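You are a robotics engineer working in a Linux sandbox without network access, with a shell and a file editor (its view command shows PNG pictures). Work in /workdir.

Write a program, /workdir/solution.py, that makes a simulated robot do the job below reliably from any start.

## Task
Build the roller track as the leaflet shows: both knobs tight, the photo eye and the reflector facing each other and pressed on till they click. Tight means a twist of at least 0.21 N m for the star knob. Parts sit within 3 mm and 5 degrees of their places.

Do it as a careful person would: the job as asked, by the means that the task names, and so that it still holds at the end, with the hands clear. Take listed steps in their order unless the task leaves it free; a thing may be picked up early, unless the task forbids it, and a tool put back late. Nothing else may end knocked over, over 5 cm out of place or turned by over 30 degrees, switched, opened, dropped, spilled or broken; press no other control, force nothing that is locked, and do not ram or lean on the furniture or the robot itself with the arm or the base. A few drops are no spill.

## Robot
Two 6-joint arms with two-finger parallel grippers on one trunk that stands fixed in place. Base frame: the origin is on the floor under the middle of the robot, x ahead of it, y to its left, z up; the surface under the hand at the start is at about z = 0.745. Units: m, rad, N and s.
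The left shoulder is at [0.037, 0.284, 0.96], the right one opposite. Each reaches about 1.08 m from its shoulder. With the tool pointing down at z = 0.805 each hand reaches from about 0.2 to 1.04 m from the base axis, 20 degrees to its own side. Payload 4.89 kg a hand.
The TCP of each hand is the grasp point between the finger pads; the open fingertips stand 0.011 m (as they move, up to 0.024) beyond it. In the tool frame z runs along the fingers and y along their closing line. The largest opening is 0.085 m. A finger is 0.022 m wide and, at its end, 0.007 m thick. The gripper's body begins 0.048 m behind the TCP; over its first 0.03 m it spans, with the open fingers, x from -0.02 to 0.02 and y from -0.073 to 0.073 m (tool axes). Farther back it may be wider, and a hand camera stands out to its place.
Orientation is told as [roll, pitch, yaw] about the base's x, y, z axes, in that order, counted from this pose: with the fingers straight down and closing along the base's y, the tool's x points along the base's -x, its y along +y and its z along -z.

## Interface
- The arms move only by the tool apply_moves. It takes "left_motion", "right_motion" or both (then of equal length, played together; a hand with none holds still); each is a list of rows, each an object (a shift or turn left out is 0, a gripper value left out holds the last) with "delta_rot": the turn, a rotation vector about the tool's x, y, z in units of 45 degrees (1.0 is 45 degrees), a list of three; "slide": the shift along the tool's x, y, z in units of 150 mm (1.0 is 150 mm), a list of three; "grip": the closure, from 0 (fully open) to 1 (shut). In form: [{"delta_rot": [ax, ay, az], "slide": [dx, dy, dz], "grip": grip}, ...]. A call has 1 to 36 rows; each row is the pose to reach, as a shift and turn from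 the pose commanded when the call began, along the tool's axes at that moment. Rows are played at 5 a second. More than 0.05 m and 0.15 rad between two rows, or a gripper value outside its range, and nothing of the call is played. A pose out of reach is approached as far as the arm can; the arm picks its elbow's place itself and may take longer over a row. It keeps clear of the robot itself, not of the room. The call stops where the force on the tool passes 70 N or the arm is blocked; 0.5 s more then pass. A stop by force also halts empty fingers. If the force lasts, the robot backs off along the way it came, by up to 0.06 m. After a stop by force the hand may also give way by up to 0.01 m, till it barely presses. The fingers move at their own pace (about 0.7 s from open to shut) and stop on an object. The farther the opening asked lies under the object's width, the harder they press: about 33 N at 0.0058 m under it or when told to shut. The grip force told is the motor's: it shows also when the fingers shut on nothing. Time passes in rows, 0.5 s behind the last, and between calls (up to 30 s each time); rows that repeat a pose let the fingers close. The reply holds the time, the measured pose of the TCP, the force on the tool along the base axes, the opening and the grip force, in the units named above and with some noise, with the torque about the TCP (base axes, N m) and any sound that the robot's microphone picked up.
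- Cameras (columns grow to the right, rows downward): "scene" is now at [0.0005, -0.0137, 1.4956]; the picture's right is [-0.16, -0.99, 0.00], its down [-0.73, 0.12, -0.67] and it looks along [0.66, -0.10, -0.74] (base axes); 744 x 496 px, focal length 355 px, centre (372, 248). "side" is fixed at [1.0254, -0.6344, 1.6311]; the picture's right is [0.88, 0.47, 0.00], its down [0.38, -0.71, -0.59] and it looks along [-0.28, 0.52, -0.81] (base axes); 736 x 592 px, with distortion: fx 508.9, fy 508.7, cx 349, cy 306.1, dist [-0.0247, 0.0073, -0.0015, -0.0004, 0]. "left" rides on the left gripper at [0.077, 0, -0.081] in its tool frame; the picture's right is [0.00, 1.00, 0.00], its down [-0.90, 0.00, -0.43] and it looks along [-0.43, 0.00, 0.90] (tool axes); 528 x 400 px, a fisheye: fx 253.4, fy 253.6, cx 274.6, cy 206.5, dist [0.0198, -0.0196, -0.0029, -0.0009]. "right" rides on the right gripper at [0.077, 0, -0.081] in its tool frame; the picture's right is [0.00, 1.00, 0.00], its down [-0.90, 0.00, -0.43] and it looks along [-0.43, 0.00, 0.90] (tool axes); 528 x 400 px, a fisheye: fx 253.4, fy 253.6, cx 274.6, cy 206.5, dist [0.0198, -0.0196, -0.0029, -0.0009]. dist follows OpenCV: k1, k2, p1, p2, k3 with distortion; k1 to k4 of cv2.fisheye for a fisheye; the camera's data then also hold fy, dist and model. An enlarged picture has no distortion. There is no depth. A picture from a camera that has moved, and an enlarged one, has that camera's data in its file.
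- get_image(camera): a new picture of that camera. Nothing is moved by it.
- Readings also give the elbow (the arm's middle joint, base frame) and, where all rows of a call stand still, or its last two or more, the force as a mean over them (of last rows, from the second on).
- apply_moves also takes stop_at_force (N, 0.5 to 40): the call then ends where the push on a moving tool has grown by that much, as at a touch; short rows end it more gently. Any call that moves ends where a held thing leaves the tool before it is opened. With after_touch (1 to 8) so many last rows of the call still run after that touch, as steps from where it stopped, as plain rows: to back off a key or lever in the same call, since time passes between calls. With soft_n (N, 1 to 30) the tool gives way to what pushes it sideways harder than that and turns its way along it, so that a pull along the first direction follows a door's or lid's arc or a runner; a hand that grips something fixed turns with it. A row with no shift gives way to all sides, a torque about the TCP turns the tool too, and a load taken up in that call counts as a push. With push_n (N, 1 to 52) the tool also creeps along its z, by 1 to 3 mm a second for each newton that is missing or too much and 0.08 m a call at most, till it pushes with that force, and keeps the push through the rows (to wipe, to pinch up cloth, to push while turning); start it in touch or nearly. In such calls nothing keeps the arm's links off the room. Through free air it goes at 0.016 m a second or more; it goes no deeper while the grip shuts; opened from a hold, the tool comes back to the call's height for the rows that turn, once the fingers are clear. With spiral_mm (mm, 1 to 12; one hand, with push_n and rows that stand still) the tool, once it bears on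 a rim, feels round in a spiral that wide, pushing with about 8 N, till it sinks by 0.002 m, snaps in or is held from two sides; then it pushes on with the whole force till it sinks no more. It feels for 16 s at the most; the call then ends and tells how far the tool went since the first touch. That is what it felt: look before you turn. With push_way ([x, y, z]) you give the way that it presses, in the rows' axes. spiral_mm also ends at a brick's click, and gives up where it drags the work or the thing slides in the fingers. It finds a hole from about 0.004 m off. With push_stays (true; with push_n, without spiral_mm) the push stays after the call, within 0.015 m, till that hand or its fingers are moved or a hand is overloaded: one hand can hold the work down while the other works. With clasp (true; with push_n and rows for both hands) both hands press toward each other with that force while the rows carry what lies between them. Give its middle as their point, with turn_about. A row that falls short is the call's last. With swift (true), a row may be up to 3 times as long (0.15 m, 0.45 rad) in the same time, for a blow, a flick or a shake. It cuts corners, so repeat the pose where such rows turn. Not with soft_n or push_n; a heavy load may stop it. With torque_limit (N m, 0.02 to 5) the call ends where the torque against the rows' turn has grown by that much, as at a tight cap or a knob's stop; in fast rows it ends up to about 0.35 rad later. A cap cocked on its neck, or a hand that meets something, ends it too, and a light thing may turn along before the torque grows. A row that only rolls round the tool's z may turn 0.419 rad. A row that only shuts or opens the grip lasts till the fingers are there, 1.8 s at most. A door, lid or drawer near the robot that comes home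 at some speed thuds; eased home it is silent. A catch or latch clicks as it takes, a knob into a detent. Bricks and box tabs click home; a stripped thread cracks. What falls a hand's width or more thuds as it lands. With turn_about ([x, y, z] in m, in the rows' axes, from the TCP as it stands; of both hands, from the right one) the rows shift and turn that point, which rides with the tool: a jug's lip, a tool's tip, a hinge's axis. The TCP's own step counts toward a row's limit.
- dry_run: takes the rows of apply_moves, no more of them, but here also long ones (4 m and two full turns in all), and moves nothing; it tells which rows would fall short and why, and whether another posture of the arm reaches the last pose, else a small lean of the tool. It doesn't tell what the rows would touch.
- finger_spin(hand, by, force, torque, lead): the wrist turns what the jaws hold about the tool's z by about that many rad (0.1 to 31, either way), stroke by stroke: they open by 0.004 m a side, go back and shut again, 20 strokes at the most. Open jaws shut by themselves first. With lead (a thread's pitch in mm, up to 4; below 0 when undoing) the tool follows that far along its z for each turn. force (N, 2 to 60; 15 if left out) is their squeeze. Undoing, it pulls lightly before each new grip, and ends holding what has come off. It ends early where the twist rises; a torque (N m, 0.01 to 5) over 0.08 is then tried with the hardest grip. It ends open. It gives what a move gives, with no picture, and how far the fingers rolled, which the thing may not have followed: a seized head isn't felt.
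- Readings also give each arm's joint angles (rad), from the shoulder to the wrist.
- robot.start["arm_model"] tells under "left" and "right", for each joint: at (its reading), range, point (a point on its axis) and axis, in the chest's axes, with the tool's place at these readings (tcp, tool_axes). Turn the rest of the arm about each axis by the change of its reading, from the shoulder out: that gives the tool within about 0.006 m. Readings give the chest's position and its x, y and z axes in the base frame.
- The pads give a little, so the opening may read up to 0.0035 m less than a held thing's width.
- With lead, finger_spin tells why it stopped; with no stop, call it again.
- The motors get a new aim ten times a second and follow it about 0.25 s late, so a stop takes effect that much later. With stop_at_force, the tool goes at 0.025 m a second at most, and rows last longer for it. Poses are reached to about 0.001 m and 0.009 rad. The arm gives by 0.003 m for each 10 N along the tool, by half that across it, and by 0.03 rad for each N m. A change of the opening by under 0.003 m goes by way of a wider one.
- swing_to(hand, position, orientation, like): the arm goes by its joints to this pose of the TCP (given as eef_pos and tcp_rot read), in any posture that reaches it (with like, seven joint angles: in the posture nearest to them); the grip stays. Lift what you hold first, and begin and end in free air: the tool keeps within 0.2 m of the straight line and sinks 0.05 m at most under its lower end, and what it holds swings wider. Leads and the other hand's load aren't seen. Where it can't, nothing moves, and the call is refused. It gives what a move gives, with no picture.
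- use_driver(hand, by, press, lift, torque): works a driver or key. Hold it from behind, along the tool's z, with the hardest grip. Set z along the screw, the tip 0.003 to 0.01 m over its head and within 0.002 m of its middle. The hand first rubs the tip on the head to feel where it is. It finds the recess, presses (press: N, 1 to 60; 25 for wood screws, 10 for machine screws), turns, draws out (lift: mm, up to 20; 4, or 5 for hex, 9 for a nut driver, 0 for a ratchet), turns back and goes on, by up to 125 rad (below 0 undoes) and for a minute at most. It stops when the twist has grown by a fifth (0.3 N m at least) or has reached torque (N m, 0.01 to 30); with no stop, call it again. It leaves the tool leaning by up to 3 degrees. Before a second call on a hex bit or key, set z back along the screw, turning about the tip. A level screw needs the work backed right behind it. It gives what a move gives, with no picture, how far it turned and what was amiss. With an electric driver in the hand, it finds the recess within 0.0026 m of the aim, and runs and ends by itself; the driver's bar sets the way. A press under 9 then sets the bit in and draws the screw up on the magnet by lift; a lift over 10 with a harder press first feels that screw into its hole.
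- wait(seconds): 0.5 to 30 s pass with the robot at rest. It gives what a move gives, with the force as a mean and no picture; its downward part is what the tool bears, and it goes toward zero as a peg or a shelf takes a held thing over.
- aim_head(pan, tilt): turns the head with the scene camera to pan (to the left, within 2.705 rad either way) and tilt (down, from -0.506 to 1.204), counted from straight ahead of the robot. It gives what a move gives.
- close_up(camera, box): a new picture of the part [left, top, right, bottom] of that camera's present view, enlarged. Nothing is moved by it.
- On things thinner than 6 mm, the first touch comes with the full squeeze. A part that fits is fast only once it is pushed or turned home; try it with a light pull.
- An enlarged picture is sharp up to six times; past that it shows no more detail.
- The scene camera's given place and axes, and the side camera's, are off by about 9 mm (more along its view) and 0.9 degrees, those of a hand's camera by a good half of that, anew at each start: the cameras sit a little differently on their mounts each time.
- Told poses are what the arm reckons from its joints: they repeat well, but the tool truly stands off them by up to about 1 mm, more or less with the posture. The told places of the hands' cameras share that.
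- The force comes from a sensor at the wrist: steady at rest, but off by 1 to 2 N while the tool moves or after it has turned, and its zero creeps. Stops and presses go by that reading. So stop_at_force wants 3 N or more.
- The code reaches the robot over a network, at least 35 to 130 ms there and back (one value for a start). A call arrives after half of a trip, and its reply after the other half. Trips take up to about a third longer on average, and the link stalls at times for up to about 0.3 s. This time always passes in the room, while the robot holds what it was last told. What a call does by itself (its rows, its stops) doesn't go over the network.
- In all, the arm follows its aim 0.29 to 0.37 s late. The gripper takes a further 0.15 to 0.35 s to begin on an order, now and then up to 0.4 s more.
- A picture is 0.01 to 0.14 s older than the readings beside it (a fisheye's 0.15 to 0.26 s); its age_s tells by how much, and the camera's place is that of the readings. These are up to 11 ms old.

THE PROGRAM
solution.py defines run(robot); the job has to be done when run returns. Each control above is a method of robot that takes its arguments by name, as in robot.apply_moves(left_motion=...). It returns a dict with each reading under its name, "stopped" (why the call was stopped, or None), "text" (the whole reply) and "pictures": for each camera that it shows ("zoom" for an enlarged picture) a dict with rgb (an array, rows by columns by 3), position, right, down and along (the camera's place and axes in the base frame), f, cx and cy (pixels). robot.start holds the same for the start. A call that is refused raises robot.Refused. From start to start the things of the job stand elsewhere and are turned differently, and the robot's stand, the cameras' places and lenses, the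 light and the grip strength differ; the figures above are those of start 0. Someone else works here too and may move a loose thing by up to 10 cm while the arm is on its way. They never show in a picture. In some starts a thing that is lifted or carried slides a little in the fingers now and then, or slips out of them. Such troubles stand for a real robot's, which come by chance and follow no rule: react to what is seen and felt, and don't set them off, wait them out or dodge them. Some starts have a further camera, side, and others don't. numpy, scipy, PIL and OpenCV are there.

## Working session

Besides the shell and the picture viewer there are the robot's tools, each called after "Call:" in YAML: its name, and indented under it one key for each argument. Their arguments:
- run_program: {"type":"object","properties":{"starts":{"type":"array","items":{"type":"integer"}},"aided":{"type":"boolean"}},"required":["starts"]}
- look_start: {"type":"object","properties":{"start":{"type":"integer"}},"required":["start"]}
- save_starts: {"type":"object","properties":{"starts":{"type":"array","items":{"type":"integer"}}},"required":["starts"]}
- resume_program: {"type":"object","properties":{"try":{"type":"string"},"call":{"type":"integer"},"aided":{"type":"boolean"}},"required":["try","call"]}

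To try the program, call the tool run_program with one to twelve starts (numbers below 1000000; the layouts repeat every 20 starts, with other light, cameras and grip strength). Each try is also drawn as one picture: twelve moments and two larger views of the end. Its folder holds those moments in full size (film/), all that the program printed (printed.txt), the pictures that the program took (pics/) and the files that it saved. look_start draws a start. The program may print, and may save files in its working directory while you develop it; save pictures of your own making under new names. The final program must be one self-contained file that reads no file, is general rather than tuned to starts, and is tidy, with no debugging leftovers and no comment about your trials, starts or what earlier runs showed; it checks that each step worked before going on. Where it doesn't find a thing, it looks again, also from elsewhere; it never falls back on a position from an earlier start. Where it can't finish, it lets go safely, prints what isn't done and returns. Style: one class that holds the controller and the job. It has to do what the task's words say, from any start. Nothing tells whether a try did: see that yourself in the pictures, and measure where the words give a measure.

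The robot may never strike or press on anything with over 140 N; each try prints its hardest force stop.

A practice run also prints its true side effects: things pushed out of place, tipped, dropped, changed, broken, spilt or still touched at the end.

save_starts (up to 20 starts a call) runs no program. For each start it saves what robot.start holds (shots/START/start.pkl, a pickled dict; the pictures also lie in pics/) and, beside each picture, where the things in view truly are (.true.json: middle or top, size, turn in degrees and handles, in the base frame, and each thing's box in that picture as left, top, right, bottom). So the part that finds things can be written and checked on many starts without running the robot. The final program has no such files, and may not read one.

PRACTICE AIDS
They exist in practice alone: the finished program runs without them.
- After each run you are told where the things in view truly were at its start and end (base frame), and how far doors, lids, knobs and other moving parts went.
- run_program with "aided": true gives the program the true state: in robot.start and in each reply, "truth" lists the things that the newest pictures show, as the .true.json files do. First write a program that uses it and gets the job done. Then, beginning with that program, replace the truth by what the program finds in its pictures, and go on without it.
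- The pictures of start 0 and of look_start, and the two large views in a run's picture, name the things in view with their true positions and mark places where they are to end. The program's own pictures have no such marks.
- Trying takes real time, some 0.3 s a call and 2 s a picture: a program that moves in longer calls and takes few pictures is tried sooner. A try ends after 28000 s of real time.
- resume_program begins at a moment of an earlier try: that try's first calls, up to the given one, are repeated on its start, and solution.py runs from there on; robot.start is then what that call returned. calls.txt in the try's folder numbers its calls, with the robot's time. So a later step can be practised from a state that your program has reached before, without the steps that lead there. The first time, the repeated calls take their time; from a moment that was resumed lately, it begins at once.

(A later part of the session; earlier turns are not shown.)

Call:
run_program:
  starts: [21,22,24,25,27,28,30,31,32,34]
  aided: true

```text
start 21: the program ran to its end; ended at 1134 s after 315 calls; force stops 0; side effects: none; picture: runs/013_start21/film.png
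truly, at the start (base frame, m): track bed middle [0.494, -0.109, 0.788], turned 9.0 degrees; side frame middle [0.69, -0.458, 0.762], turned 165.0 degrees; guide rail middle [0.619, -0.299, 0.754], turned 0.0 degrees; side frame middle [0.668, -0.247, 0.762], turned 0.0 degrees; guide rail middle [0.662, -0.369, 0.754], turned -6.0 degrees; conveyor roller middle [0.628, 0.061, 0.757], turned 37.0 degrees; conveyor roller middle [0.553, 0.451, 0.757], turned 71.0 degrees; conveyor roller middle [0.454, 0.1, 0.757], turned 53.0 degrees; conveyor roller middle [0.441, 0.166, 0.757], turned -81.0 degrees; conveyor roller middle [0.813, 0.168, 0.76], turned 9.0 degrees; end stop middle [0.771, -0.058, 0.771], turned -147.0 degrees; star knob middle [0.799, 0.075, 0.753], turned 160.0 degrees; star knob middle [0.738, 0.076, 0.753], turned -42.0 degrees; photo eye middle [0.535, 0.164, 0.76], turned -31.0 degrees; reflector middle [0.957, 0.275, 0.76], turned 127.0 degrees; roller cradle middle [0.686, 0.258, 0.755], turned -90.0 degrees
truly, at the end (base frame, m): track bed middle [0.494, -0.109, 0.788], turned 9.0 degrees; side frame middle [0.487, -0.064, 0.78], turned 9.0 degrees; guide rail middle [0.502, -0.154, 0.806], turned -171.0 degrees; side frame middle [0.501, -0.154, 0.78], turned 9.0 degrees; guide rail middle [0.488, -0.064, 0.806], turned -171.0 degrees; conveyor roller middle [0.473, -0.112, 0.791], turned 9.0 degrees; conveyor roller middle [0.557, -0.1, 0.791], turned 9.0 degrees; conveyor roller middle [0.391, -0.126, 0.791], turned 9.0 degrees; conveyor roller middle [0.432, -0.119, 0.791], turned 9.0 degrees; conveyor roller middle [0.514, -0.106, 0.791], turned 9.0 degrees; end stop middle [0.598, -0.093, 0.789], turned -171.0 degrees; star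 knob middle [0.613, -0.043, 0.823], turned -34.0 degrees; star knob middle [0.628, -0.134, 0.823], turned -99.0 degrees; photo eye middle [0.375, -0.173, 0.83], turned 9.0 degrees; reflector middle [0.361, -0.086, 0.83], turned 10.0 degrees; fuse box middle [0.561, -0.815, 0.748], turned -88.0 degrees
rail: the fingers met something

start 22: the program ran to its end; ended at 1173 s after 326 calls; force stops 0; side effects: none; picture: runs/013_start22/film.png
truly, at the start (base frame, m): track bed middle [0.43, 0.034, 0.788], turned 7.0 degrees; side frame middle [0.58, -0.128, 0.762], turned 6.0 degrees; guide rail middle [0.556, -0.233, 0.754], turned 3.0 degrees; side frame middle [0.621, -0.187, 0.762], turned 1.0 degrees; guide rail middle [0.58, -0.383, 0.754], turned 170.0 degrees; conveyor roller middle [0.41, 0.186, 0.757], turned -177.0 degrees; conveyor roller middle [0.277, 0.412, 0.757], turned 153.0 degrees; conveyor roller middle [0.586, 0.308, 0.763], turned 0.0 degrees; conveyor roller middle [0.523, 0.459, 0.757], turned -101.0 degrees; conveyor roller middle [0.69, 0.308, 0.763], turned 0.0 degrees; end stop middle [0.627, 0.158, 0.771], turned -106.0 degrees; star knob middle [0.755, 0.331, 0.753], turned 17.0 degrees; star knob middle [0.65, 0.021, 0.753], turned -143.0 degrees; photo eye middle [0.638, -0.05, 0.76], turned -109.0 degrees; reflector middle [0.737, 0.152, 0.76], turned -28.0 degrees; roller cradle middle [0.586, 0.308, 0.755], turned -90.0 degrees
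truly, at the end (base frame, m): track bed middle [0.43, 0.035, 0.788], turned 7.0 degrees; side frame middle [0.435, -0.011, 0.78], turned -174.0 degrees; guide rail middle [0.435, -0.011, 0.806], turned 6.0 degrees; side frame middle [0.425, 0.08, 0.78], turned -174.0 degrees; guide rail middle [0.425, 0.08, 0.806], turned 6.0 degrees; conveyor roller middle [0.368, 0.027, 0.791], turned -174.0 degrees; conveyor roller middle [0.493, 0.042, 0.791], turned -174.0 degrees; conveyor roller middle [0.409, 0.032, 0.791], turned 6.0 degrees; conveyor roller middle [0.326, 0.023, 0.791], turned -174.0 degrees; conveyor roller middle [0.451, 0.037, 0.791], turned 6.0 degrees; end stop middle [0.534, 0.046, 0.789], turned -174.0 degrees; star knob middle [0.552, 0.095, 0.823], turned -160.0 degrees; star knob middle [0.562, 0.003, 0.823], turned -169.0 degrees; photo eye middle [0.308, -0.023, 0.83], turned 6.0 degrees; reflector middle [0.298, 0.064, 0.83], turned 6.0 degrees; fuse box middle [0.461, -0.765, 0.748], turned -88.0 degrees
roller: it slipped out of the fingers
knob: the knob is not between the fingers

start 24: the program ran to its end; ended at 611 s after 208 calls; force stops 0; side effects: none; picture: runs/013_start24/film.png
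truly, at the start (base frame, m): track bed middle [0.607, -0.04, 0.788], turned -92.0 degrees; side frame middle [0.707, -0.242, 0.762], turned 0.0 degrees; guide rail middle [0.707, -0.328, 0.754], turned -4.0 degrees; side frame middle [0.749, -0.279, 0.762], turned -2.0 degrees; guide rail middle [0.625, -0.388, 0.754], turned 2.0 degrees; conveyor roller middle [0.578, 0.35, 0.757], turned 12.0 degrees; conveyor roller middle [0.359, 0.026, 0.757], turned -120.0 degrees; conveyor roller middle [0.74, 0.061, 0.757], turned -160.0 degrees; conveyor roller middle [0.741, 0.198, 0.763], turned 0.0 degrees; conveyor roller middle [0.82, 0.214, 0.76], turned 85.0 degrees; end stop middle [0.793, -0.063, 0.771], turned 98.0 degrees; star knob middle [0.76, -0.127, 0.753], turned 24.0 degrees; star knob middle [0.652, -0.48, 0.753], turned -100.0 degrees; photo eye middle [0.734, 0.297, 0.76], turned 18.0 degrees; reflector middle [0.464, 0.028, 0.76], turned -119.0 degrees; roller cradle middle [0.689, 0.198, 0.755], turned -90.0 degrees
truly, at the end (base frame, m): track bed middle [0.602, -0.04, 0.788], turned -92.0 degrees; side frame middle [0.604, -0.04, 0.771], turned -91.0 degrees; guide rail middle [0.707, -0.328, 0.754], turned -4.0 degrees; side frame middle [0.557, -0.039, 0.78], turned 88.0 degrees; guide rail middle [0.625, -0.388, 0.754], turned 2.0 degrees; conveyor roller middle [0.578, 0.35, 0.757], turned 12.0 degrees; conveyor roller middle [0.359, 0.026, 0.757], turned -120.0 degrees; conveyor roller middle [0.74, 0.061, 0.757], turned -160.0 degrees; conveyor roller middle [0.741, 0.198, 0.763], turned 0.0 degrees; conveyor roller middle [0.82, 0.214, 0.76], turned 85.0 degrees; end stop middle [0.793, -0.063, 0.771], turned 98.0 degrees; star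 knob middle [0.76, -0.127, 0.753], turned 24.0 degrees; star knob middle [0.652, -0.48, 0.753], turned -100.0 degrees; photo eye middle [0.734, 0.297, 0.76], turned 18.0 degrees; reflector middle [0.464, 0.028, 0.76], turned -119.0 degrees; fuse box middle [0.561, -0.865, 0.748], turned -88.0 degrees
frame: it slipped out of the fingers
frame: the frame sits askew in the fingers
frame: it slipped out of the fingers
frame: it slipped out of the fingers
frame: no frame is found within reach
frame: no frame is found within reach
Not done: frame, roller, roller, roller, roller, roller, stop, rail, rail, knob, knob, eye, reflector

start 25: the program ran to its end; ended at 1165 s after 326 calls; force stops 0; side effects: none; picture: runs/013_start25/film.png
truly, at the start (base frame, m): track bed middle [0.64, 0.041, 0.788], turned 89.0 degrees; side frame middle [0.701, -0.135, 0.762], turned 0.0 degrees; guide rail middle [0.603, -0.167, 0.754], turned 180.0 degrees; side frame middle [0.709, -0.273, 0.762], turned 160.0 degrees; guide rail middle [0.706, -0.394, 0.754], turned -4.0 degrees; conveyor roller middle [0.546, 0.311, 0.757], turned -2.0 degrees; conveyor roller middle [0.421, 0.14, 0.757], turned -144.0 degrees; conveyor roller middle [0.447, 0.326, 0.757], turned 161.0 degrees; conveyor roller middle [0.867, 0.406, 0.757], turned 99.0 degrees; conveyor roller middle [0.652, 0.232, 0.757], turned -94.0 degrees; end stop middle [0.766, 0.178, 0.771], turned 21.0 degrees; star knob middle [0.842, 0.218, 0.753], turned -84.0 degrees; star knob middle [0.795, 0.069, 0.753], turned -139.0 degrees; photo eye middle [0.82, -0.088, 0.76], turned 29.0 degrees; reflector middle [0.812, 0.0, 0.76], turned -172.0 degrees; roller cradle middle [0.686, 0.308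, 0.755], turned -90.0 degrees
truly, at the end (base frame, m): track bed middle [0.64, 0.041, 0.788], turned 89.0 degrees; side frame middle [0.594, 0.042, 0.78], turned -91.0 degrees; guide rail middle [0.686, 0.04, 0.806], turned -91.0 degrees; side frame middle [0.685, 0.04, 0.78], turned 89.0 degrees; guide rail middle [0.593, 0.042, 0.806], turned -91.0 degrees; conveyor roller middle [0.64, 0.062, 0.791], turned 89.0 degrees; conveyor roller middle [0.638, -0.064, 0.791], turned -91.0 degrees; conveyor roller middle [0.639, -0.022, 0.791], turned -91.0 degrees; conveyor roller middle [0.638, 0.02, 0.791], turned -91.0 degrees; conveyor roller middle [0.641, 0.104, 0.791], turned -91.0 degrees; end stop middle [0.642, 0.146, 0.789], turned 89.0 degrees; star knob middle [0.597, 0.17, 0.823], turned -177.0 degrees; star knob middle [0.689, 0.168, 0.823], turned -99.0 degrees; photo eye middle [0.681, -0.088, 0.83], turned 89.0 degrees; reflector middle [0.593, -0.086, 0.83], turned 89.0 degrees; fuse box middle [0.561, -0.765, 0.748], turned -88.0 degrees
knob: the knob is not between the fingers
knob: the bed is not in sight

start 27: the program ran to its end; ended at 1062 s after 303 calls; force stops 0; side effects: none; picture: runs/013_start27/film.png
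truly, at the start (base frame, m): track bed middle [0.457, -0.025, 0.788], turned -159.0 degrees; side frame middle [0.67, -0.189, 0.762], turned -2.0 degrees; guide rail middle [0.605, -0.281, 0.754], turned 5.0 degrees; side frame middle [0.576, -0.233, 0.762], turned -1.0 degrees; guide rail middle [0.62, -0.39, 0.754], turned 160.0 degrees; conveyor roller middle [0.559, 0.131, 0.757], turned -101.0 degrees; conveyor roller middle [0.307, 0.291, 0.757], turned -162.0 degrees; conveyor roller middle [0.586, 0.237, 0.761], turned 106.0 degrees; conveyor roller middle [0.644, 0.371, 0.757], turned 81.0 degrees; conveyor roller middle [0.739, 0.257, 0.763], turned 0.0 degrees; end stop middle [0.702, 0.09, 0.771], turned 84.0 degrees; star knob middle [0.674, -0.086, 0.753], turned -107.0 degrees; star knob middle [0.787, -0.058, 0.753], turned 83.0 degrees; photo eye middle [0.805, 0.293, 0.76], turned -90.0 degrees; reflector middle [0.679, 0.155, 0.76], turned -1.0 degrees; red lens middle [0.618, 0.515, 0.761], turned -90.0 degrees
truly, at the end (base frame, m): track bed middle [0.457, -0.024, 0.788], turned -160.0 degrees; side frame middle [0.473, -0.067, 0.78], turned 20.0 degrees; guide rail middle [0.441, 0.019, 0.806], turned 20.0 degrees; side frame middle [0.441, 0.019, 0.78], turned 20.0 degrees; guide rail middle [0.473, -0.067, 0.806], turned -160.0 degrees; conveyor roller middle [0.517, -0.003, 0.791], turned 20.0 degrees; conveyor roller middle [0.477, -0.016, 0.791], turned 20.0 degrees; conveyor roller middle [0.399, -0.047, 0.791], turned -160.0 degrees; conveyor roller middle [0.556, 0.013, 0.791], turned -160.0 degrees; conveyor roller middle [0.438, -0.031, 0.791], turned -160.0 degrees; end stop middle [0.359, -0.061, 0.789], turned -160.0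 degrees; star knob middle [0.353, -0.112, 0.823], turned 81.0 degrees; star knob middle [0.321, -0.026, 0.823], turned -123.0 degrees; photo eye middle [0.561, 0.061, 0.83], turned -160.0 degrees; reflector middle [0.592, -0.021, 0.83], turned -159.0 degrees; fuse box middle [0.511, -0.815, 0.748], turned -88.0 degrees

start 28: the program ran to its end; ended at 1065 s after 295 calls; force stops 0; side effects: none; picture: runs/013_start28/film.png
truly, at the start (base frame, m): track bed middle [0.558, -0.026, 0.788], turned -89.0 degrees; side frame middle [0.594, -0.24, 0.762], turned 4.0 degrees; guide rail middle [0.656, -0.354, 0.754], turned -1.0 degrees; side frame middle [0.643, -0.291, 0.762], turned 4.0 degrees; guide rail middle [0.553, -0.472, 0.754], turned 154.0 degrees; conveyor roller middle [0.364, 0.19, 0.757], turned 59.0 degrees; conveyor roller middle [0.534, 0.208, 0.763], turned 0.0 degrees; conveyor roller middle [0.471, 0.38, 0.757], turned 152.0 degrees; conveyor roller middle [0.638, 0.208, 0.763], turned 0.0 degrees; conveyor roller middle [0.721, -0.028, 0.757], turned -171.0 degrees; end stop middle [0.395, -0.084, 0.771], turned 159.0 degrees; star knob middle [0.67, 0.014, 0.753], turned 21.0 degrees; star knob middle [0.733, -0.182, 0.753], turned -87.0 degrees; photo eye middle [0.691, 0.092, 0.76], turned -136.0 degrees; reflector middle [0.745, 0.138, 0.76], turned -22.0 degrees; roller cradle middle [0.586, 0.208, 0.755], turned -90.0 degrees
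truly, at the end (base frame, m): track bed middle [0.557, -0.026, 0.788], turned -89.0 degrees; side frame middle [0.511, -0.026, 0.78], turned 91.0 degrees; guide rail middle [0.603, -0.025, 0.806], turned 91.0 degrees; side frame middle [0.603, -0.025, 0.78], turned 91.0 degrees; guide rail middle [0.51, -0.026, 0.806], turned -89.0 degrees; conveyor roller middle [0.555, 0.079, 0.791], turned -89.0 degrees; conveyor roller middle [0.557, -0.088, 0.791], turned -89.0 degrees; conveyor roller middle [0.557, -0.004, 0.791], turned 91.0 degrees; conveyor roller middle [0.557, -0.046, 0.791], turned -89.0 degrees; conveyor roller middle [0.556, 0.037, 0.791], turned 91.0 degrees; end stop middle [0.558, -0.13, 0.789], turned -89.0 degrees; star knob middle [0.605, -0.153, 0.823], turned -85.0 degrees; star knob middle [0.513, -0.155, 0.823], turned 151.0 degrees; photo eye middle [0.512, 0.101, 0.83], turned -89.0 degrees; reflector middle [0.6, 0.103, 0.83], turned -89.0 degrees; fuse box middle [0.461, -0.865, 0.748], turned -88.0 degrees
knob: the knob is not between the fingers

start 30: the program ran to its end; ended at 1063 s after 300 calls; force stops 0; side effects: none; picture: runs/013_start30/film.png
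truly, at the start (base frame, m): track bed middle [0.411, -0.104, 0.788], turned -7.0 degrees; side frame middle [0.6, -0.231, 0.762], turned 3.0 degrees; guide rail middle [0.497, -0.366, 0.754], turned -2.0 degrees; side frame middle [0.584, -0.299, 0.762], turned -178.0 degrees; guide rail middle [0.64, -0.44, 0.754], turned 15.0 degrees; conveyor roller middle [0.495, 0.078, 0.757], turned -120.0 degrees; conveyor roller middle [0.534, 0.208, 0.763], turned 0.0 degrees; conveyor roller middle [0.371, 0.221, 0.757], turned 6.0 degrees; conveyor roller middle [0.64, 0.231, 0.761], turned -102.0 degrees; conveyor roller middle [0.631, 0.339, 0.757], turned -42.0 degrees; end stop middle [0.744, 0.152, 0.771], turned -5.0 degrees; star knob middle [0.667, -0.012, 0.753], turned 61.0 degrees; star knob middle [0.679, -0.157, 0.753], turned -136.0 degrees; photo eye middle [0.33, 0.065, 0.76], turned 175.0 degrees; reflector middle [0.594, 0.031, 0.76], turned 54.0 degrees; roller cradle middle [0.586, 0.208, 0.755], turned -90.0 degrees
truly, at the end (base frame, m): track bed middle [0.411, -0.104, 0.788], turned -7.0 degrees; side frame middle [0.405, -0.15, 0.78], turned 173.0 degrees; guide rail middle [0.406, -0.15, 0.806], turned 173.0 degrees; side frame middle [0.416, -0.059, 0.78], turned -7.0 degrees; guide rail middle [0.417, -0.059, 0.806], turned -7.0 degrees; conveyor roller middle [0.348, -0.096, 0.791], turned 173.0 degrees; conveyor roller middle [0.432, -0.107, 0.791], turned -8.0 degrees; conveyor roller middle [0.306, -0.091, 0.791], turned -7.0 degrees; conveyor roller middle [0.473, -0.113, 0.791], turned 173.0 degrees; conveyor roller middle [0.39, -0.102, 0.791], turned -7.0 degrees; end stop middle [0.515, -0.118, 0.789], turned -7.0 degrees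; star knob middle [0.543, -0.075, 0.823], turned 7.0 degrees; star knob middle [0.532, -0.166, 0.823], turned 179.0 degrees; photo eye middle [0.278, -0.132, 0.83], turned -7.0 degrees; reflector middle [0.289, -0.044, 0.83], turned -8.0 degrees; fuse box middle [0.461, -0.865, 0.748], turned -88.0 degrees

start 31: the program ran to its end; ended at 1179 s after 330 calls; force stops 0; side effects: none; picture: runs/013_start31/film.png
truly, at the start (base frame, m): track bed middle [0.536, -0.085, 0.788], turned -90.0 degrees; side frame middle [0.574, -0.295, 0.762], turned -5.0 degrees; guide rail middle [0.505, -0.387, 0.754], turned 0.0 degrees; side frame middle [0.601, -0.337, 0.762], turned 0.0 degrees; guide rail middle [0.622, -0.456, 0.754], turned 177.0 degrees; conveyor roller middle [0.322, 0.021, 0.757], turned -125.0 degrees; conveyor roller middle [0.456, 0.059, 0.757], turned 157.0 degrees; conveyor roller middle [0.599, 0.202, 0.763], turned -5.0 degrees; conveyor roller middle [0.651, 0.197, 0.763], turned -5.0 degrees; conveyor roller middle [0.734, 0.196, 0.76], turned 122.0 degrees; end stop middle [0.688, -0.042, 0.771], turned 72.0 degrees; star knob middle [0.388, -0.078, 0.753], turned 160.0 degrees; star knob middle [0.668, 0.059, 0.753], turned -123.0 degrees; photo eye middle [0.729, 0.033, 0.76], turned 97.0 degrees; reflector middle [0.665, -0.142, 0.76], turned -50.0 degrees; roller cradle middle [0.599, 0.202, 0.755], turned -95.0 degrees
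truly, at the end (base frame, m): track bed middle [0.536, -0.085, 0.788], turned -90.0 degrees; side frame middle [0.49, -0.084, 0.78], turned 90.0 degrees; guide rail middle [0.583, -0.085, 0.806], turned -90.0 degrees; side frame middle [0.582, -0.084, 0.78], turned 90.0 degrees; guide rail middle [0.49, -0.084, 0.806], turned -90.0 degrees; conveyor roller middle [0.537, 0.021, 0.791], turned 90.0 degrees; conveyor roller middle [0.537, -0.147, 0.791], turned -90.0 degrees; conveyor roller middle [0.537, -0.063, 0.791], turned -90.0 degrees; conveyor roller middle [0.537, -0.021, 0.791], turned -90.0 degrees; conveyor roller middle [0.536, -0.105, 0.791], turned 90.0 degrees; end stop middle [0.536, -0.189, 0.789], turned -90.0 degrees; star knob middle [0.582, -0.213, 0.823], turned 23.0 degrees; star knob middle [0.49, -0.213, 0.823], turned 115.0 degrees; photo eye middle [0.492, 0.043, 0.83], turned -90.0 degrees; reflector middle [0.58, 0.043, 0.83], turned -90.0 degrees; fuse box middle [0.461, -0.915, 0.748], turned -88.0 degrees
roller: it slipped out of the fingers
rail: it slipped out of the fingers

start 32: the program ran to its end; ended at 1260 s after 382 calls; force stops 0; side effects: none; picture: runs/013_start32/film.png
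truly, at the start (base frame, m): track bed middle [0.431, 0.064, 0.788], turned -175.0 degrees; side frame middle [0.583, -0.064, 0.762], turned 5.0 degrees; guide rail middle [0.673, -0.307, 0.754], turned 161.0 degrees; side frame middle [0.579, -0.135, 0.762], turned -177.0 degrees; guide rail middle [0.752, -0.197, 0.754], turned -5.0 degrees; conveyor roller middle [0.614, 0.486, 0.757], turned 96.0 degrees; conveyor roller middle [0.327, 0.508, 0.757], turned 92.0 degrees; conveyor roller middle [0.522, 0.226, 0.757], turned -174.0 degrees; conveyor roller middle [0.286, 0.313, 0.757], turned -82.0 degrees; conveyor roller middle [0.69, 0.358, 0.763], turned 0.0 degrees; end stop middle [0.705, 0.116, 0.771], turned -16.0 degrees; star knob middle [0.65, 0.249, 0.753], turned -31.0 degrees; star knob middle [0.618, 0.011, 0.753], turned -90.0 degrees; photo eye middle [0.737, 0.446, 0.76], turned -23.0 degrees; reflector middle [0.64, 0.086, 0.76], turned 141.0 degrees; roller cradle middle [0.586, 0.358, 0.755], turned -90.0 degrees
truly, at the end (base frame, m): track bed middle [0.431, 0.065, 0.788], turned -175.0 degrees; side frame middle [0.436, 0.019, 0.78], turned -174.0 degrees; guide rail middle [0.427, 0.111, 0.806], turned -174.0 degrees; side frame middle [0.427, 0.111, 0.78], turned -174.0 degrees; guide rail middle [0.435, 0.019, 0.806], turned -175.0 degrees; conveyor roller middle [0.494, 0.071, 0.791], turned 5.0 degrees; conveyor roller middle [0.411, 0.062, 0.791], turned -175.0 degrees; conveyor roller middle [0.536, 0.075, 0.791], turned 5.0 degrees; conveyor roller middle [0.369, 0.058, 0.791], turned -174.0 degrees; conveyor roller middle [0.453, 0.067, 0.791], turned -175.0 degrees; end stop middle [0.327, 0.055, 0.789], turned -174.0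 degrees; star knob middle [0.299, 0.098, 0.823], turned 99.0 degrees; star knob middle [0.308, 0.007, 0.823], turned 76.0 degrees; photo eye middle [0.554, 0.12, 0.83], turned -174.0 degrees; reflector middle [0.562, 0.033, 0.83], turned -175.0 degrees; white lens middle [0.486, 0.7, 0.761], turned -90.0 degrees
stop: the stop does not go into its place
rail: the fingers met something

start 34: the program ran to its end; ended at 882 s after 318 calls; force stops 0; side effects: none; picture: runs/013_start34/film.png
truly, at the start (base frame, m): track bed middle [0.558, 0.112, 0.788], turned -95.0 degrees; side frame middle [0.615, -0.13, 0.762], turned 5.0 degrees; guide rail middle [0.601, -0.189, 0.754], turned 0.0 degrees; side frame middle [0.571, -0.353, 0.762], turned 180.0 degrees; guide rail middle [0.595, -0.234, 0.754], turned -179.0 degrees; conveyor roller middle [0.364, 0.315, 0.757], turned 8.0 degrees; conveyor roller middle [0.547, 0.351, 0.763], turned 0.0 degrees; conveyor roller middle [0.599, 0.351, 0.763], turned 0.0 degrees; conveyor roller middle [0.651, 0.351, 0.763], turned 0.0 degrees; conveyor roller middle [0.592, 0.432, 0.757], turned -118.0 degrees; end stop middle [0.736, 0.134, 0.771], turned 8.0 degrees; star knob middle [0.681, 0.077, 0.753], turned -8.0 degrees; star knob middle [0.701, -0.007, 0.753], turned 170.0 degrees; photo eye middle [0.835, 0.381, 0.76], turned -38.0 degrees; reflector middle [0.398, 0.099, 0.76], turned -92.0 degrees; roller cradle middle [0.599, 0.351, 0.755], turned -90.0 degrees
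truly, at the end (base frame, m): track bed middle [0.558, 0.112, 0.788], turned -95.0 degrees; side frame middle [0.604, 0.109, 0.78], turned -95.0 degrees; guide rail middle [0.601, -0.189, 0.754], turned 0.0 degrees; side frame middle [0.512, 0.116, 0.78], turned 86.0 degrees; guide rail middle [0.595, -0.234, 0.754], turned -179.0 degrees; conveyor roller middle [0.55, 0.007, 0.791], turned 85.0 degrees; conveyor roller middle [0.364, -0.034, 0.757], turned -129.0 degrees; conveyor roller middle [0.553, 0.05, 0.791], turned 86.0 degrees; conveyor roller middle [0.557, 0.091, 0.791], turned 86.0 degrees; conveyor roller middle [0.592, 0.432, 0.757], turned -118.0 degrees; end stop middle [0.736, 0.134, 0.771], turned 8.0 degrees; star knob middle [0.681, 0.077, 0.753], turned -8.0 degrees; star knob middle [0.701, -0.007, 0.753], turned 170.0 degrees; photo eye middle [0.835, 0.381, 0.76], turned -38.0 degrees; reflector middle [0.398, 0.099, 0.76], turned -92.0 degrees; white lens middle [0.486, 0.7, 0.761], turned -90.0 degrees
roller: the roller does not sit in its place
roller: the roller does not go into its place
roller: the roller is not between the fingers
roller: the roller does not go into its place
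roller: the roller does not go into its place
roller: it slipped out of the fingers
Not done: roller, roller, roller, stop, rail, rail, knob, knob, eye, reflector
```

```bash
cd /workdir
cp solution.py dev/sol_013.py; grep -v "^<   " runs/013_start24/dev.txt | awk '/> build/{c++} c>=2' | cut -c1-230 | head -120
```

```text
> build frame  t=164
> pick frame  t=164
plan frame right (706.1 -241.9 745.0)(-0.00 0.01 -0.26) (0.0 0.0 38.1)(0.00 180.00 0.00) o30 c-0.24 
  #57 r   (705.5 -241.5 178.1) F(-4.4 -2.8 -0.7) T(0.29 -0.68 -0.06) o29.5 g0 
    fit frame d(1.1 0.1 0.0)(0.00 -0.07 -0.03) e0.76 c0.97 m1.38 n444
  #59 r   (706.8 -241.5 73.3) F(-4.7 -2.9 -0.3) T(0.33 -0.72 -0.04) o29.5 g0 
  #60 r  {'stop_at_force': 8} (706.8 -241.2 37.7) F(0.2 0.0 0.2) T(-0.01 0.03 0.01) o29.5 g0 
  #61 r   (706.8 -241.2 37.8) F(-0.3 -0.2 0.7) T(-0.03 -0.05 -0.02) o16.0 g35 
  #62 r   (707.1 -241.4 68.1) F(0.4 -0.2 -4.3) T(0.02 0.07 -0.01) o16.0 g35 
> insert  t=179
  #63 r   (607.6 -40.5 138.1) F(4.8 2.3 -3.9) T(-0.23 0.74 0.03) o16.0 g35 
    fit frame d(-0.0 -0.0 0.8)(0.01 0.48 -0.04) e0.80 c0.95 m1.36 n238
    fit frame d(-0.0 -0.0 1.0)(0.05 0.45 -0.05) e0.81 c0.95 m1.48 n236
    fit track d(-0.2 0.3 0.7)(-0.04 0.02 0.18) e0.68 c0.96 m1.23 n638
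  #65 r   (653.1 -41.9 131.5) F(4.6 2.6 -3.8) T(-0.28 0.71 0.03) o16.0 g35 
  #66 r  {'stop_at_force': 6} (653.3 -41.8 125.4) F(-0.3 -0.5 -3.3) T(0.07 -0.05 0.02) o16.0 g35 
  #67 r  {'stop_at_force': 4} (653.5 -42.1 109.6) F(0.2 0.7 -3.6) T(-0.10 0.03 -0.01) o16.0 g35 
  #68 r  {'stop_at_force': 10} (653.6 -41.1 97.7) F(0.6 0.8 -1.3) T(-0.30 0.06 0.03) o16.0 g35 stopped in row 6 (right hand): FORCE
  #69 r  {'stop_at_force': 10} (653.6 -41.2 97.7) F(-0.4 0.6 -1.8) T(-0.22 -0.01 0.02) o16.0 g35 stopped in row 3 (right hand): FORCE
  #70 r  {'stop_at_force': 10} (653.6 -41.2 97.7) F(-0.1 0.5 -2.1) T(-0.12 0.02 0.03) o16.0 g35 stopped in row 3 (right hand): FORCE
  #71 r  {'stop_at_force': 10} (653.6 -41.2 97.7) F(0.7 0.1 -2.9) T(0.03 0.02 0.00) o16.0 g35 stopped in row 3 (right hand): FORCE
< LEFT frame 42.3
  #72 r   (652.9 -41.8 131.4) F(-0.8 0.1 -20.8) T(0.07 -0.39 0.01) o17.5 g35 
  #73 r   (654.3 -42.0 138.0) F(-0.5 -0.2 -18.4) T(0.02 -0.15 -0.05) o16.8 g35 
> insert  t=198
  #74 r   (610.5 -39.6 147.2) F(-0.2 -0.3 -0.4) T(0.02 -0.04 -0.02) o0.0 g28 stopped in row 5 (right hand): the held thing left the tool; the commanded pose is now the measured one
! insert RuntimeError('it slipped out of the fingers')
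! build RuntimeError('it slipped out of the fingers')
> recover  t=200
  #75 r   (610.4 -39.7 146.7) F(-0.5 -0.2 -0.5) T(0.01 -0.09 -0.02) o8.0 g0 
  #76 r   (610.0 -39.5 216.5) F(0.1 -0.1 -0.7) T(0.01 0.01 -0.02) o8.0 g0 
> survey t=204
  #77 r   (470.7 -489.7 354.2) F(-3.5 -2.2 -0.9) T(0.23 -0.53 -0.04) o85.3 g0 
  #79 r   (790.1 -489.8 354.6) F(-4.2 -2.3 -1.0) T(0.23 -0.65 -0.05) o85.3 g0 
  #81 r   (739.9 -179.6 355.0) F(-4.0 -2.3 -0.3) T(0.25 -0.61 -0.06) o85.3 g0 
  #83 r   (470.3 -169.8 355.1) F(-3.6 -2.2 -0.7) T(0.24 -0.57 -0.05) o85.3 g0 
  #85 r   (401.0 -779.6 405.0) F(-6.2 -3.6 -1.0) T(0.38 -0.96 -0.08) o85.3 g0 
  #86 l   (470.2 489.4 355.5) F(0.0 -0.3 -0.1) T(0.05 0.02 0.00) o85.3 g0 
  #88 l   (790.4 489.9 355.2) F(0.2 0.1 -0.3) T(0.00 0.05 0.00) o85.3 g0 
  #90 l   (740.1 179.3 356.0) F(0.5 -0.1 -0.6) T(0.04 0.09 -0.01) o85.3 g0 
  #92 l   (470.4 170.0 355.7) F(0.3 0.1 -0.5) T(0.01 0.05 -0.02) o85.3 g0 
< bed (602.0 -39.1 745.0)(-0.01 0.06 -91.73) ['(-1.8 -6.6 -4.8)(0.09 -0.61 0.17)', '(1.0 4.1 1.1)(-0.06 -0.02 -0.28)']
> build frame  t=246
> pick frame  t=246
plan frame left (646.8 -39.4 745.0)(0.01 0.02 88.19) (0.0 0.0 49.1)(180.00 -0.00 0.00) o30 c0.25 
  #94 l   (646.5 -39.9 190.1) F(2.6 1.4 -1.2) T(-0.08 0.38 -0.01) o29.5 g0 
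    fit frame d(-6.2 -0.7 0.0)(0.00 0.00 0.03) e0.46 c0.93 m0.78 n424
  #96 l   (647.7 -46.3 85.1) F(2.7 1.3 -1.4) T(-0.07 0.39 0.01) o29.5 g0 
  #97 l  {'stop_at_force': 8} (647.8 -46.4 49.4) F(0.1 -0.1 -0.6) T(0.01 0.02 0.00) o29.5 g0 
  #98 l   (648.0 -46.4 49.6) F(1.0 -0.1 0.1) T(0.01 0.04 0.02) o16.0 g35 
  #99 l   (647.5 -46.4 79.8) F(0.1 0.2 -4.2) T(-0.05 0.01 -0.02) o16.0 g34 
> insert  t=278
  #100 l   (605.2 -39.5 155.0) F(-5.6 -3.1 -1.8) T(0.26 -0.80 -0.02) o16.0 g35 
  #101 l   (602.3 -39.4 150.1) F(-6.1 -2.9 -1.3) T(0.21 -0.87 -0.01) o16.0 g35 
    fit frame d(-0.4 1.2 0.0)(-0.04 -0.19 0.00) e0.26 c0.85 m0.48 n282
    fit frame d(6.2 0.2 14.3)(0.19 -7.22 -0.48) e0.39 c0.76 m0.63 n257
! insert RuntimeError('the frame sits askew in the fingers')
! build RuntimeError('the frame sits askew in the fingers')
> recover  t=288
> set_down  t=288
plan frame left (390.0 -150.0 745.0)(0.00 0.00 135.00) (0.0 0.0 38.1)(180.00 -0.00 0.00) o30 c-0.15 
  #103 l   (390.6 -150.6 80.4) F(-1.9 -0.6 -3.6) T(0.03 -0.29 -0.01) o16.0 g34 
  #104 l  {'stop_at_force': 8} (391.0 -150.3 65.0) F(0.2 -0.3 -3.7) T(0.02 0.03 0.00) o16.0 g35 
  #105 l  {'stop_at_force': 4} (391.2 -150.9 46.2) F(0.1 0.0 -4.0) T(-0.02 0.00 0.01) o16.0 g35 
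  #106 l   (391.2 -150.9 46.2) F(0.4 0.3 0.0) T(-0.03 0.05 0.00) o23.5 g0 
  #107 l   (391.0 -150.7 116.3) F(0.0 0.5 -0.3) T(-0.07 0.00 -0.01) o23.5 g0 
> survey t=306
  #108 l   (450.0 410.1 355.4) F(-1.7 -1.1 1.0) T(0.09 -0.26 0.00) o85.3 g0 
  #109 l   (450.1 410.0 355.4) F(-1.8 -0.8 1.2) T(0.06 -0.28 -0.01) o85.3 g0 
  #111 l   (769.9 410.1 354.2) F(-1.9 -0.9 0.7) T(0.07 -0.27 0.00) o85.3 g0 
  #113 l   (720.2 100.6 354.8) F(-1.9 -0.6 0.6) T(0.02 -0.27 0.00) o85.3 g0 
  #115 l   (450.4 90.3 355.0) F(-1.5 -0.9 1.0) T(0.06 -0.23 0.00) o85.3 g0 
  #117 l   (400.4 780.1 405.0) F(-2.4 -1.6 1.3) T(0.14 -0.36 0.00) o85.3 g0 
  #118 r   (449.8 -410.2 355.0) F(-5.4 -2.7 -0.8) T(0.26 -0.82 -0.05) o85.3 g0 
  #120 r   (769.4 -409.5 354.2) F(-5.8 -2.9 -1.1) T(0.28 -0.88 -0.05) o85.3 g0 
  #122 r   (719.7 -99.8 354.7) F(-5.2 -3.1 -1.3) T(0.31 -0.79 -0.05) o85.3 g0 
  #124 r   (449.7 -90.0 355.3) F(-5.4 -3.0 -1.1) T(0.31 -0.81 -0.05) o85.3 g0 
< bed (602.2 -39.5 745.0)(-0.03 0.06 -91.61) ['(-1.8 -6.6 -4.8)(0.09 -0.61 0.17)', '(1.0 4.1 1.1)(-0.06 -0.02 -0.28)']
> build frame  t=352
> pick frame  t=352
plan frame right (389.1 -146.5 745.0)(0.01 0.01 134.81) (0.0 0.0 38.1)(180.00 -0.00 0.00) o30 c-0.07 
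  #126 r   (388.2 -146.3 178.3) F(-6.9 -3.9 -1.5) T(0.39 -1.04 -0.06) o30.0 g0 
    fit frame d(-0.9 0.0 0.0)(-0.00 0.03 -0.01) e0.73 c0.98 m1.34 n444
  #128 r   (389.0 -147.0 73.3) F(-7.0 -3.7 -1.0) T(0.38 -1.05 -0.06) o30.0 g0 
  #129 r  {'stop_at_force': 8} (389.5 -147.0 38.3) F(-0.1 -0.1 0.4) T(0.02 -0.02 0.00) o30.0 g0 
  #130 r   (389.4 -147.0 38.2) F(-0.3 -0.5 0.2) T(0.00 -0.01 0.01) o16.0 g34 
  #131 r   (389.0 -147.4 68.2) F(-0.3 0.0 -3.9) T(-0.02 -0.05 -0.03) o16.0 g36 
> insert  t=380
  #132 r   (602.2 -39.8 137.7) F(6.6 4.0 -3.3) T(-0.45 1.01 0.05) o16.0 g34 
    fit frame d(-0.4 -0.0 0.8)(-0.00 -0.39 -0.05) e0.80 c0.92 m1.36 n234
    fit frame d(-0.4 -0.1 1.0)(-0.02 -0.35 -0.04) e0.79 c0.92 m1.46 n240
    fit track d(0.7 0.9 0.5)(-0.02 -0.03 -0.10) e0.69 c0.95 m1.24 n612
  #134 r   (649.3 -42.1 131.5) F(6.6 4.0 0.6) T(-0.42 1.02 0.07) o0.0 g28 
! insert RuntimeError('it slipped out of the fingers')
! build RuntimeError('it slipped out of the fingers')
> recover  t=389
  #135 r   (649.2 -42.1 131.5) F(6.4 3.8 0.3) T(-0.39 0.98 0.07) o8.0 g0 
  #136 r   (648.8 -42.1 201.7) F(6.7 4.3 0.3) T(-0.47 1.02 0.05) o8.0 g0 
> survey t=393
  #137 r   (499.9 -439.8 355.3) F(2.1 1.6 0.1) T(-0.19 0.34 0.01) o84.8 g0 
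  #139 r   (820.2 -439.4 355.2) F(2.1 1.1 -0.5) T(-0.12 0.33 0.03) o84.8 g0 
  #141 r   (770.1 -129.7 354.9) F(2.3 1.1 0.1) T(-0.12 0.36 0.02) o84.8 g0 
  #143 r   (499.9 -119.9 354.5) F(2.4 1.1 0.2) T(-0.12 0.38 0.01) o84.8 g0 
  #145 r   (400.2 -779.8 404.8) F(0.7 0.0 -0.3) T(0.01 0.11 -0.01) o84.8 g0 
  #146 l   (500.4 440.4 355.2) F(-1.7 -0.8 0.5) T(0.06 -0.26 0.00) o85.3 g0 
  #148 l   (820.4 440.0 354.5) F(-1.4 -0.8 0.2) T(0.05 -0.20 0.00) o85.3 g0 
  #150 l   (770.3 130.5 355.3) F(-1.5 -1.0 0.2) T(0.08 -0.23 0.00) o85.3 g0 
  #152 l   (501.0 120.0 355.1) F(-1.3 -0.8 0.3) T(0.07 -0.20 -0.01) o85.3 g0 
< bed (602.2 -39.5 745.0)(0.01 0.04 -91.68) ['(-1.8 -6.6 -4.8)(0.09 -0.61 0.17)', '(1.0 4.1 1.1)(-0.06 -0.02 -0.28)']
> build frame  t=436
> pick frame  t=436
plan frame left (634.7 -38.9 745.0)(-0.00 -0.00 88.42) (7.0 -0.0 49.1)(180.00 -0.00 0.00) o30 c0.47 
  #154 l   (635.0 -32.3 189.3) F(1.3 0.9 -0.5) T(-0.07 0.17 0.01) o30.0 g0 
    fit frame d(-5.7 -4.1 0.0)(-0.00 0.01 0.08) e0.41 c0.91 m0.71 n433
  #156 l   (638.9 -37.8 84.6) F(1.6 0.7 -0.9) T(-0.04 0.22 0.01) o30.0 g0 
  #157 l  {'stop_at_force': 8} (638.6 -37.7 49.6) F(-0.1 0.1 0.4) T(0.00 -0.02 0.00) o30.0 g0 
  #158 l   (637.4 -38.0 49.6) F(-3.0 0.5 0.0) T(-0.02 0.09 -0.02) o16.0 g35 
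  #159 l   (637.5 -37.7 77.8) F(-3.1 0.2 -4.9) T(0.03 0.02 -0.03) o16.0 g34 
  #160 l   (637.6 -37.8 78.0) F(-5.7 0.5 -5.4) T(-0.02 0.01 0.00) o16.0 g35 
  #161 l   (637.6 -37.8 78.0) F(-8.6 0.8 -5.3) T(0.03 0.01 0.01) o16.0 g35 
```

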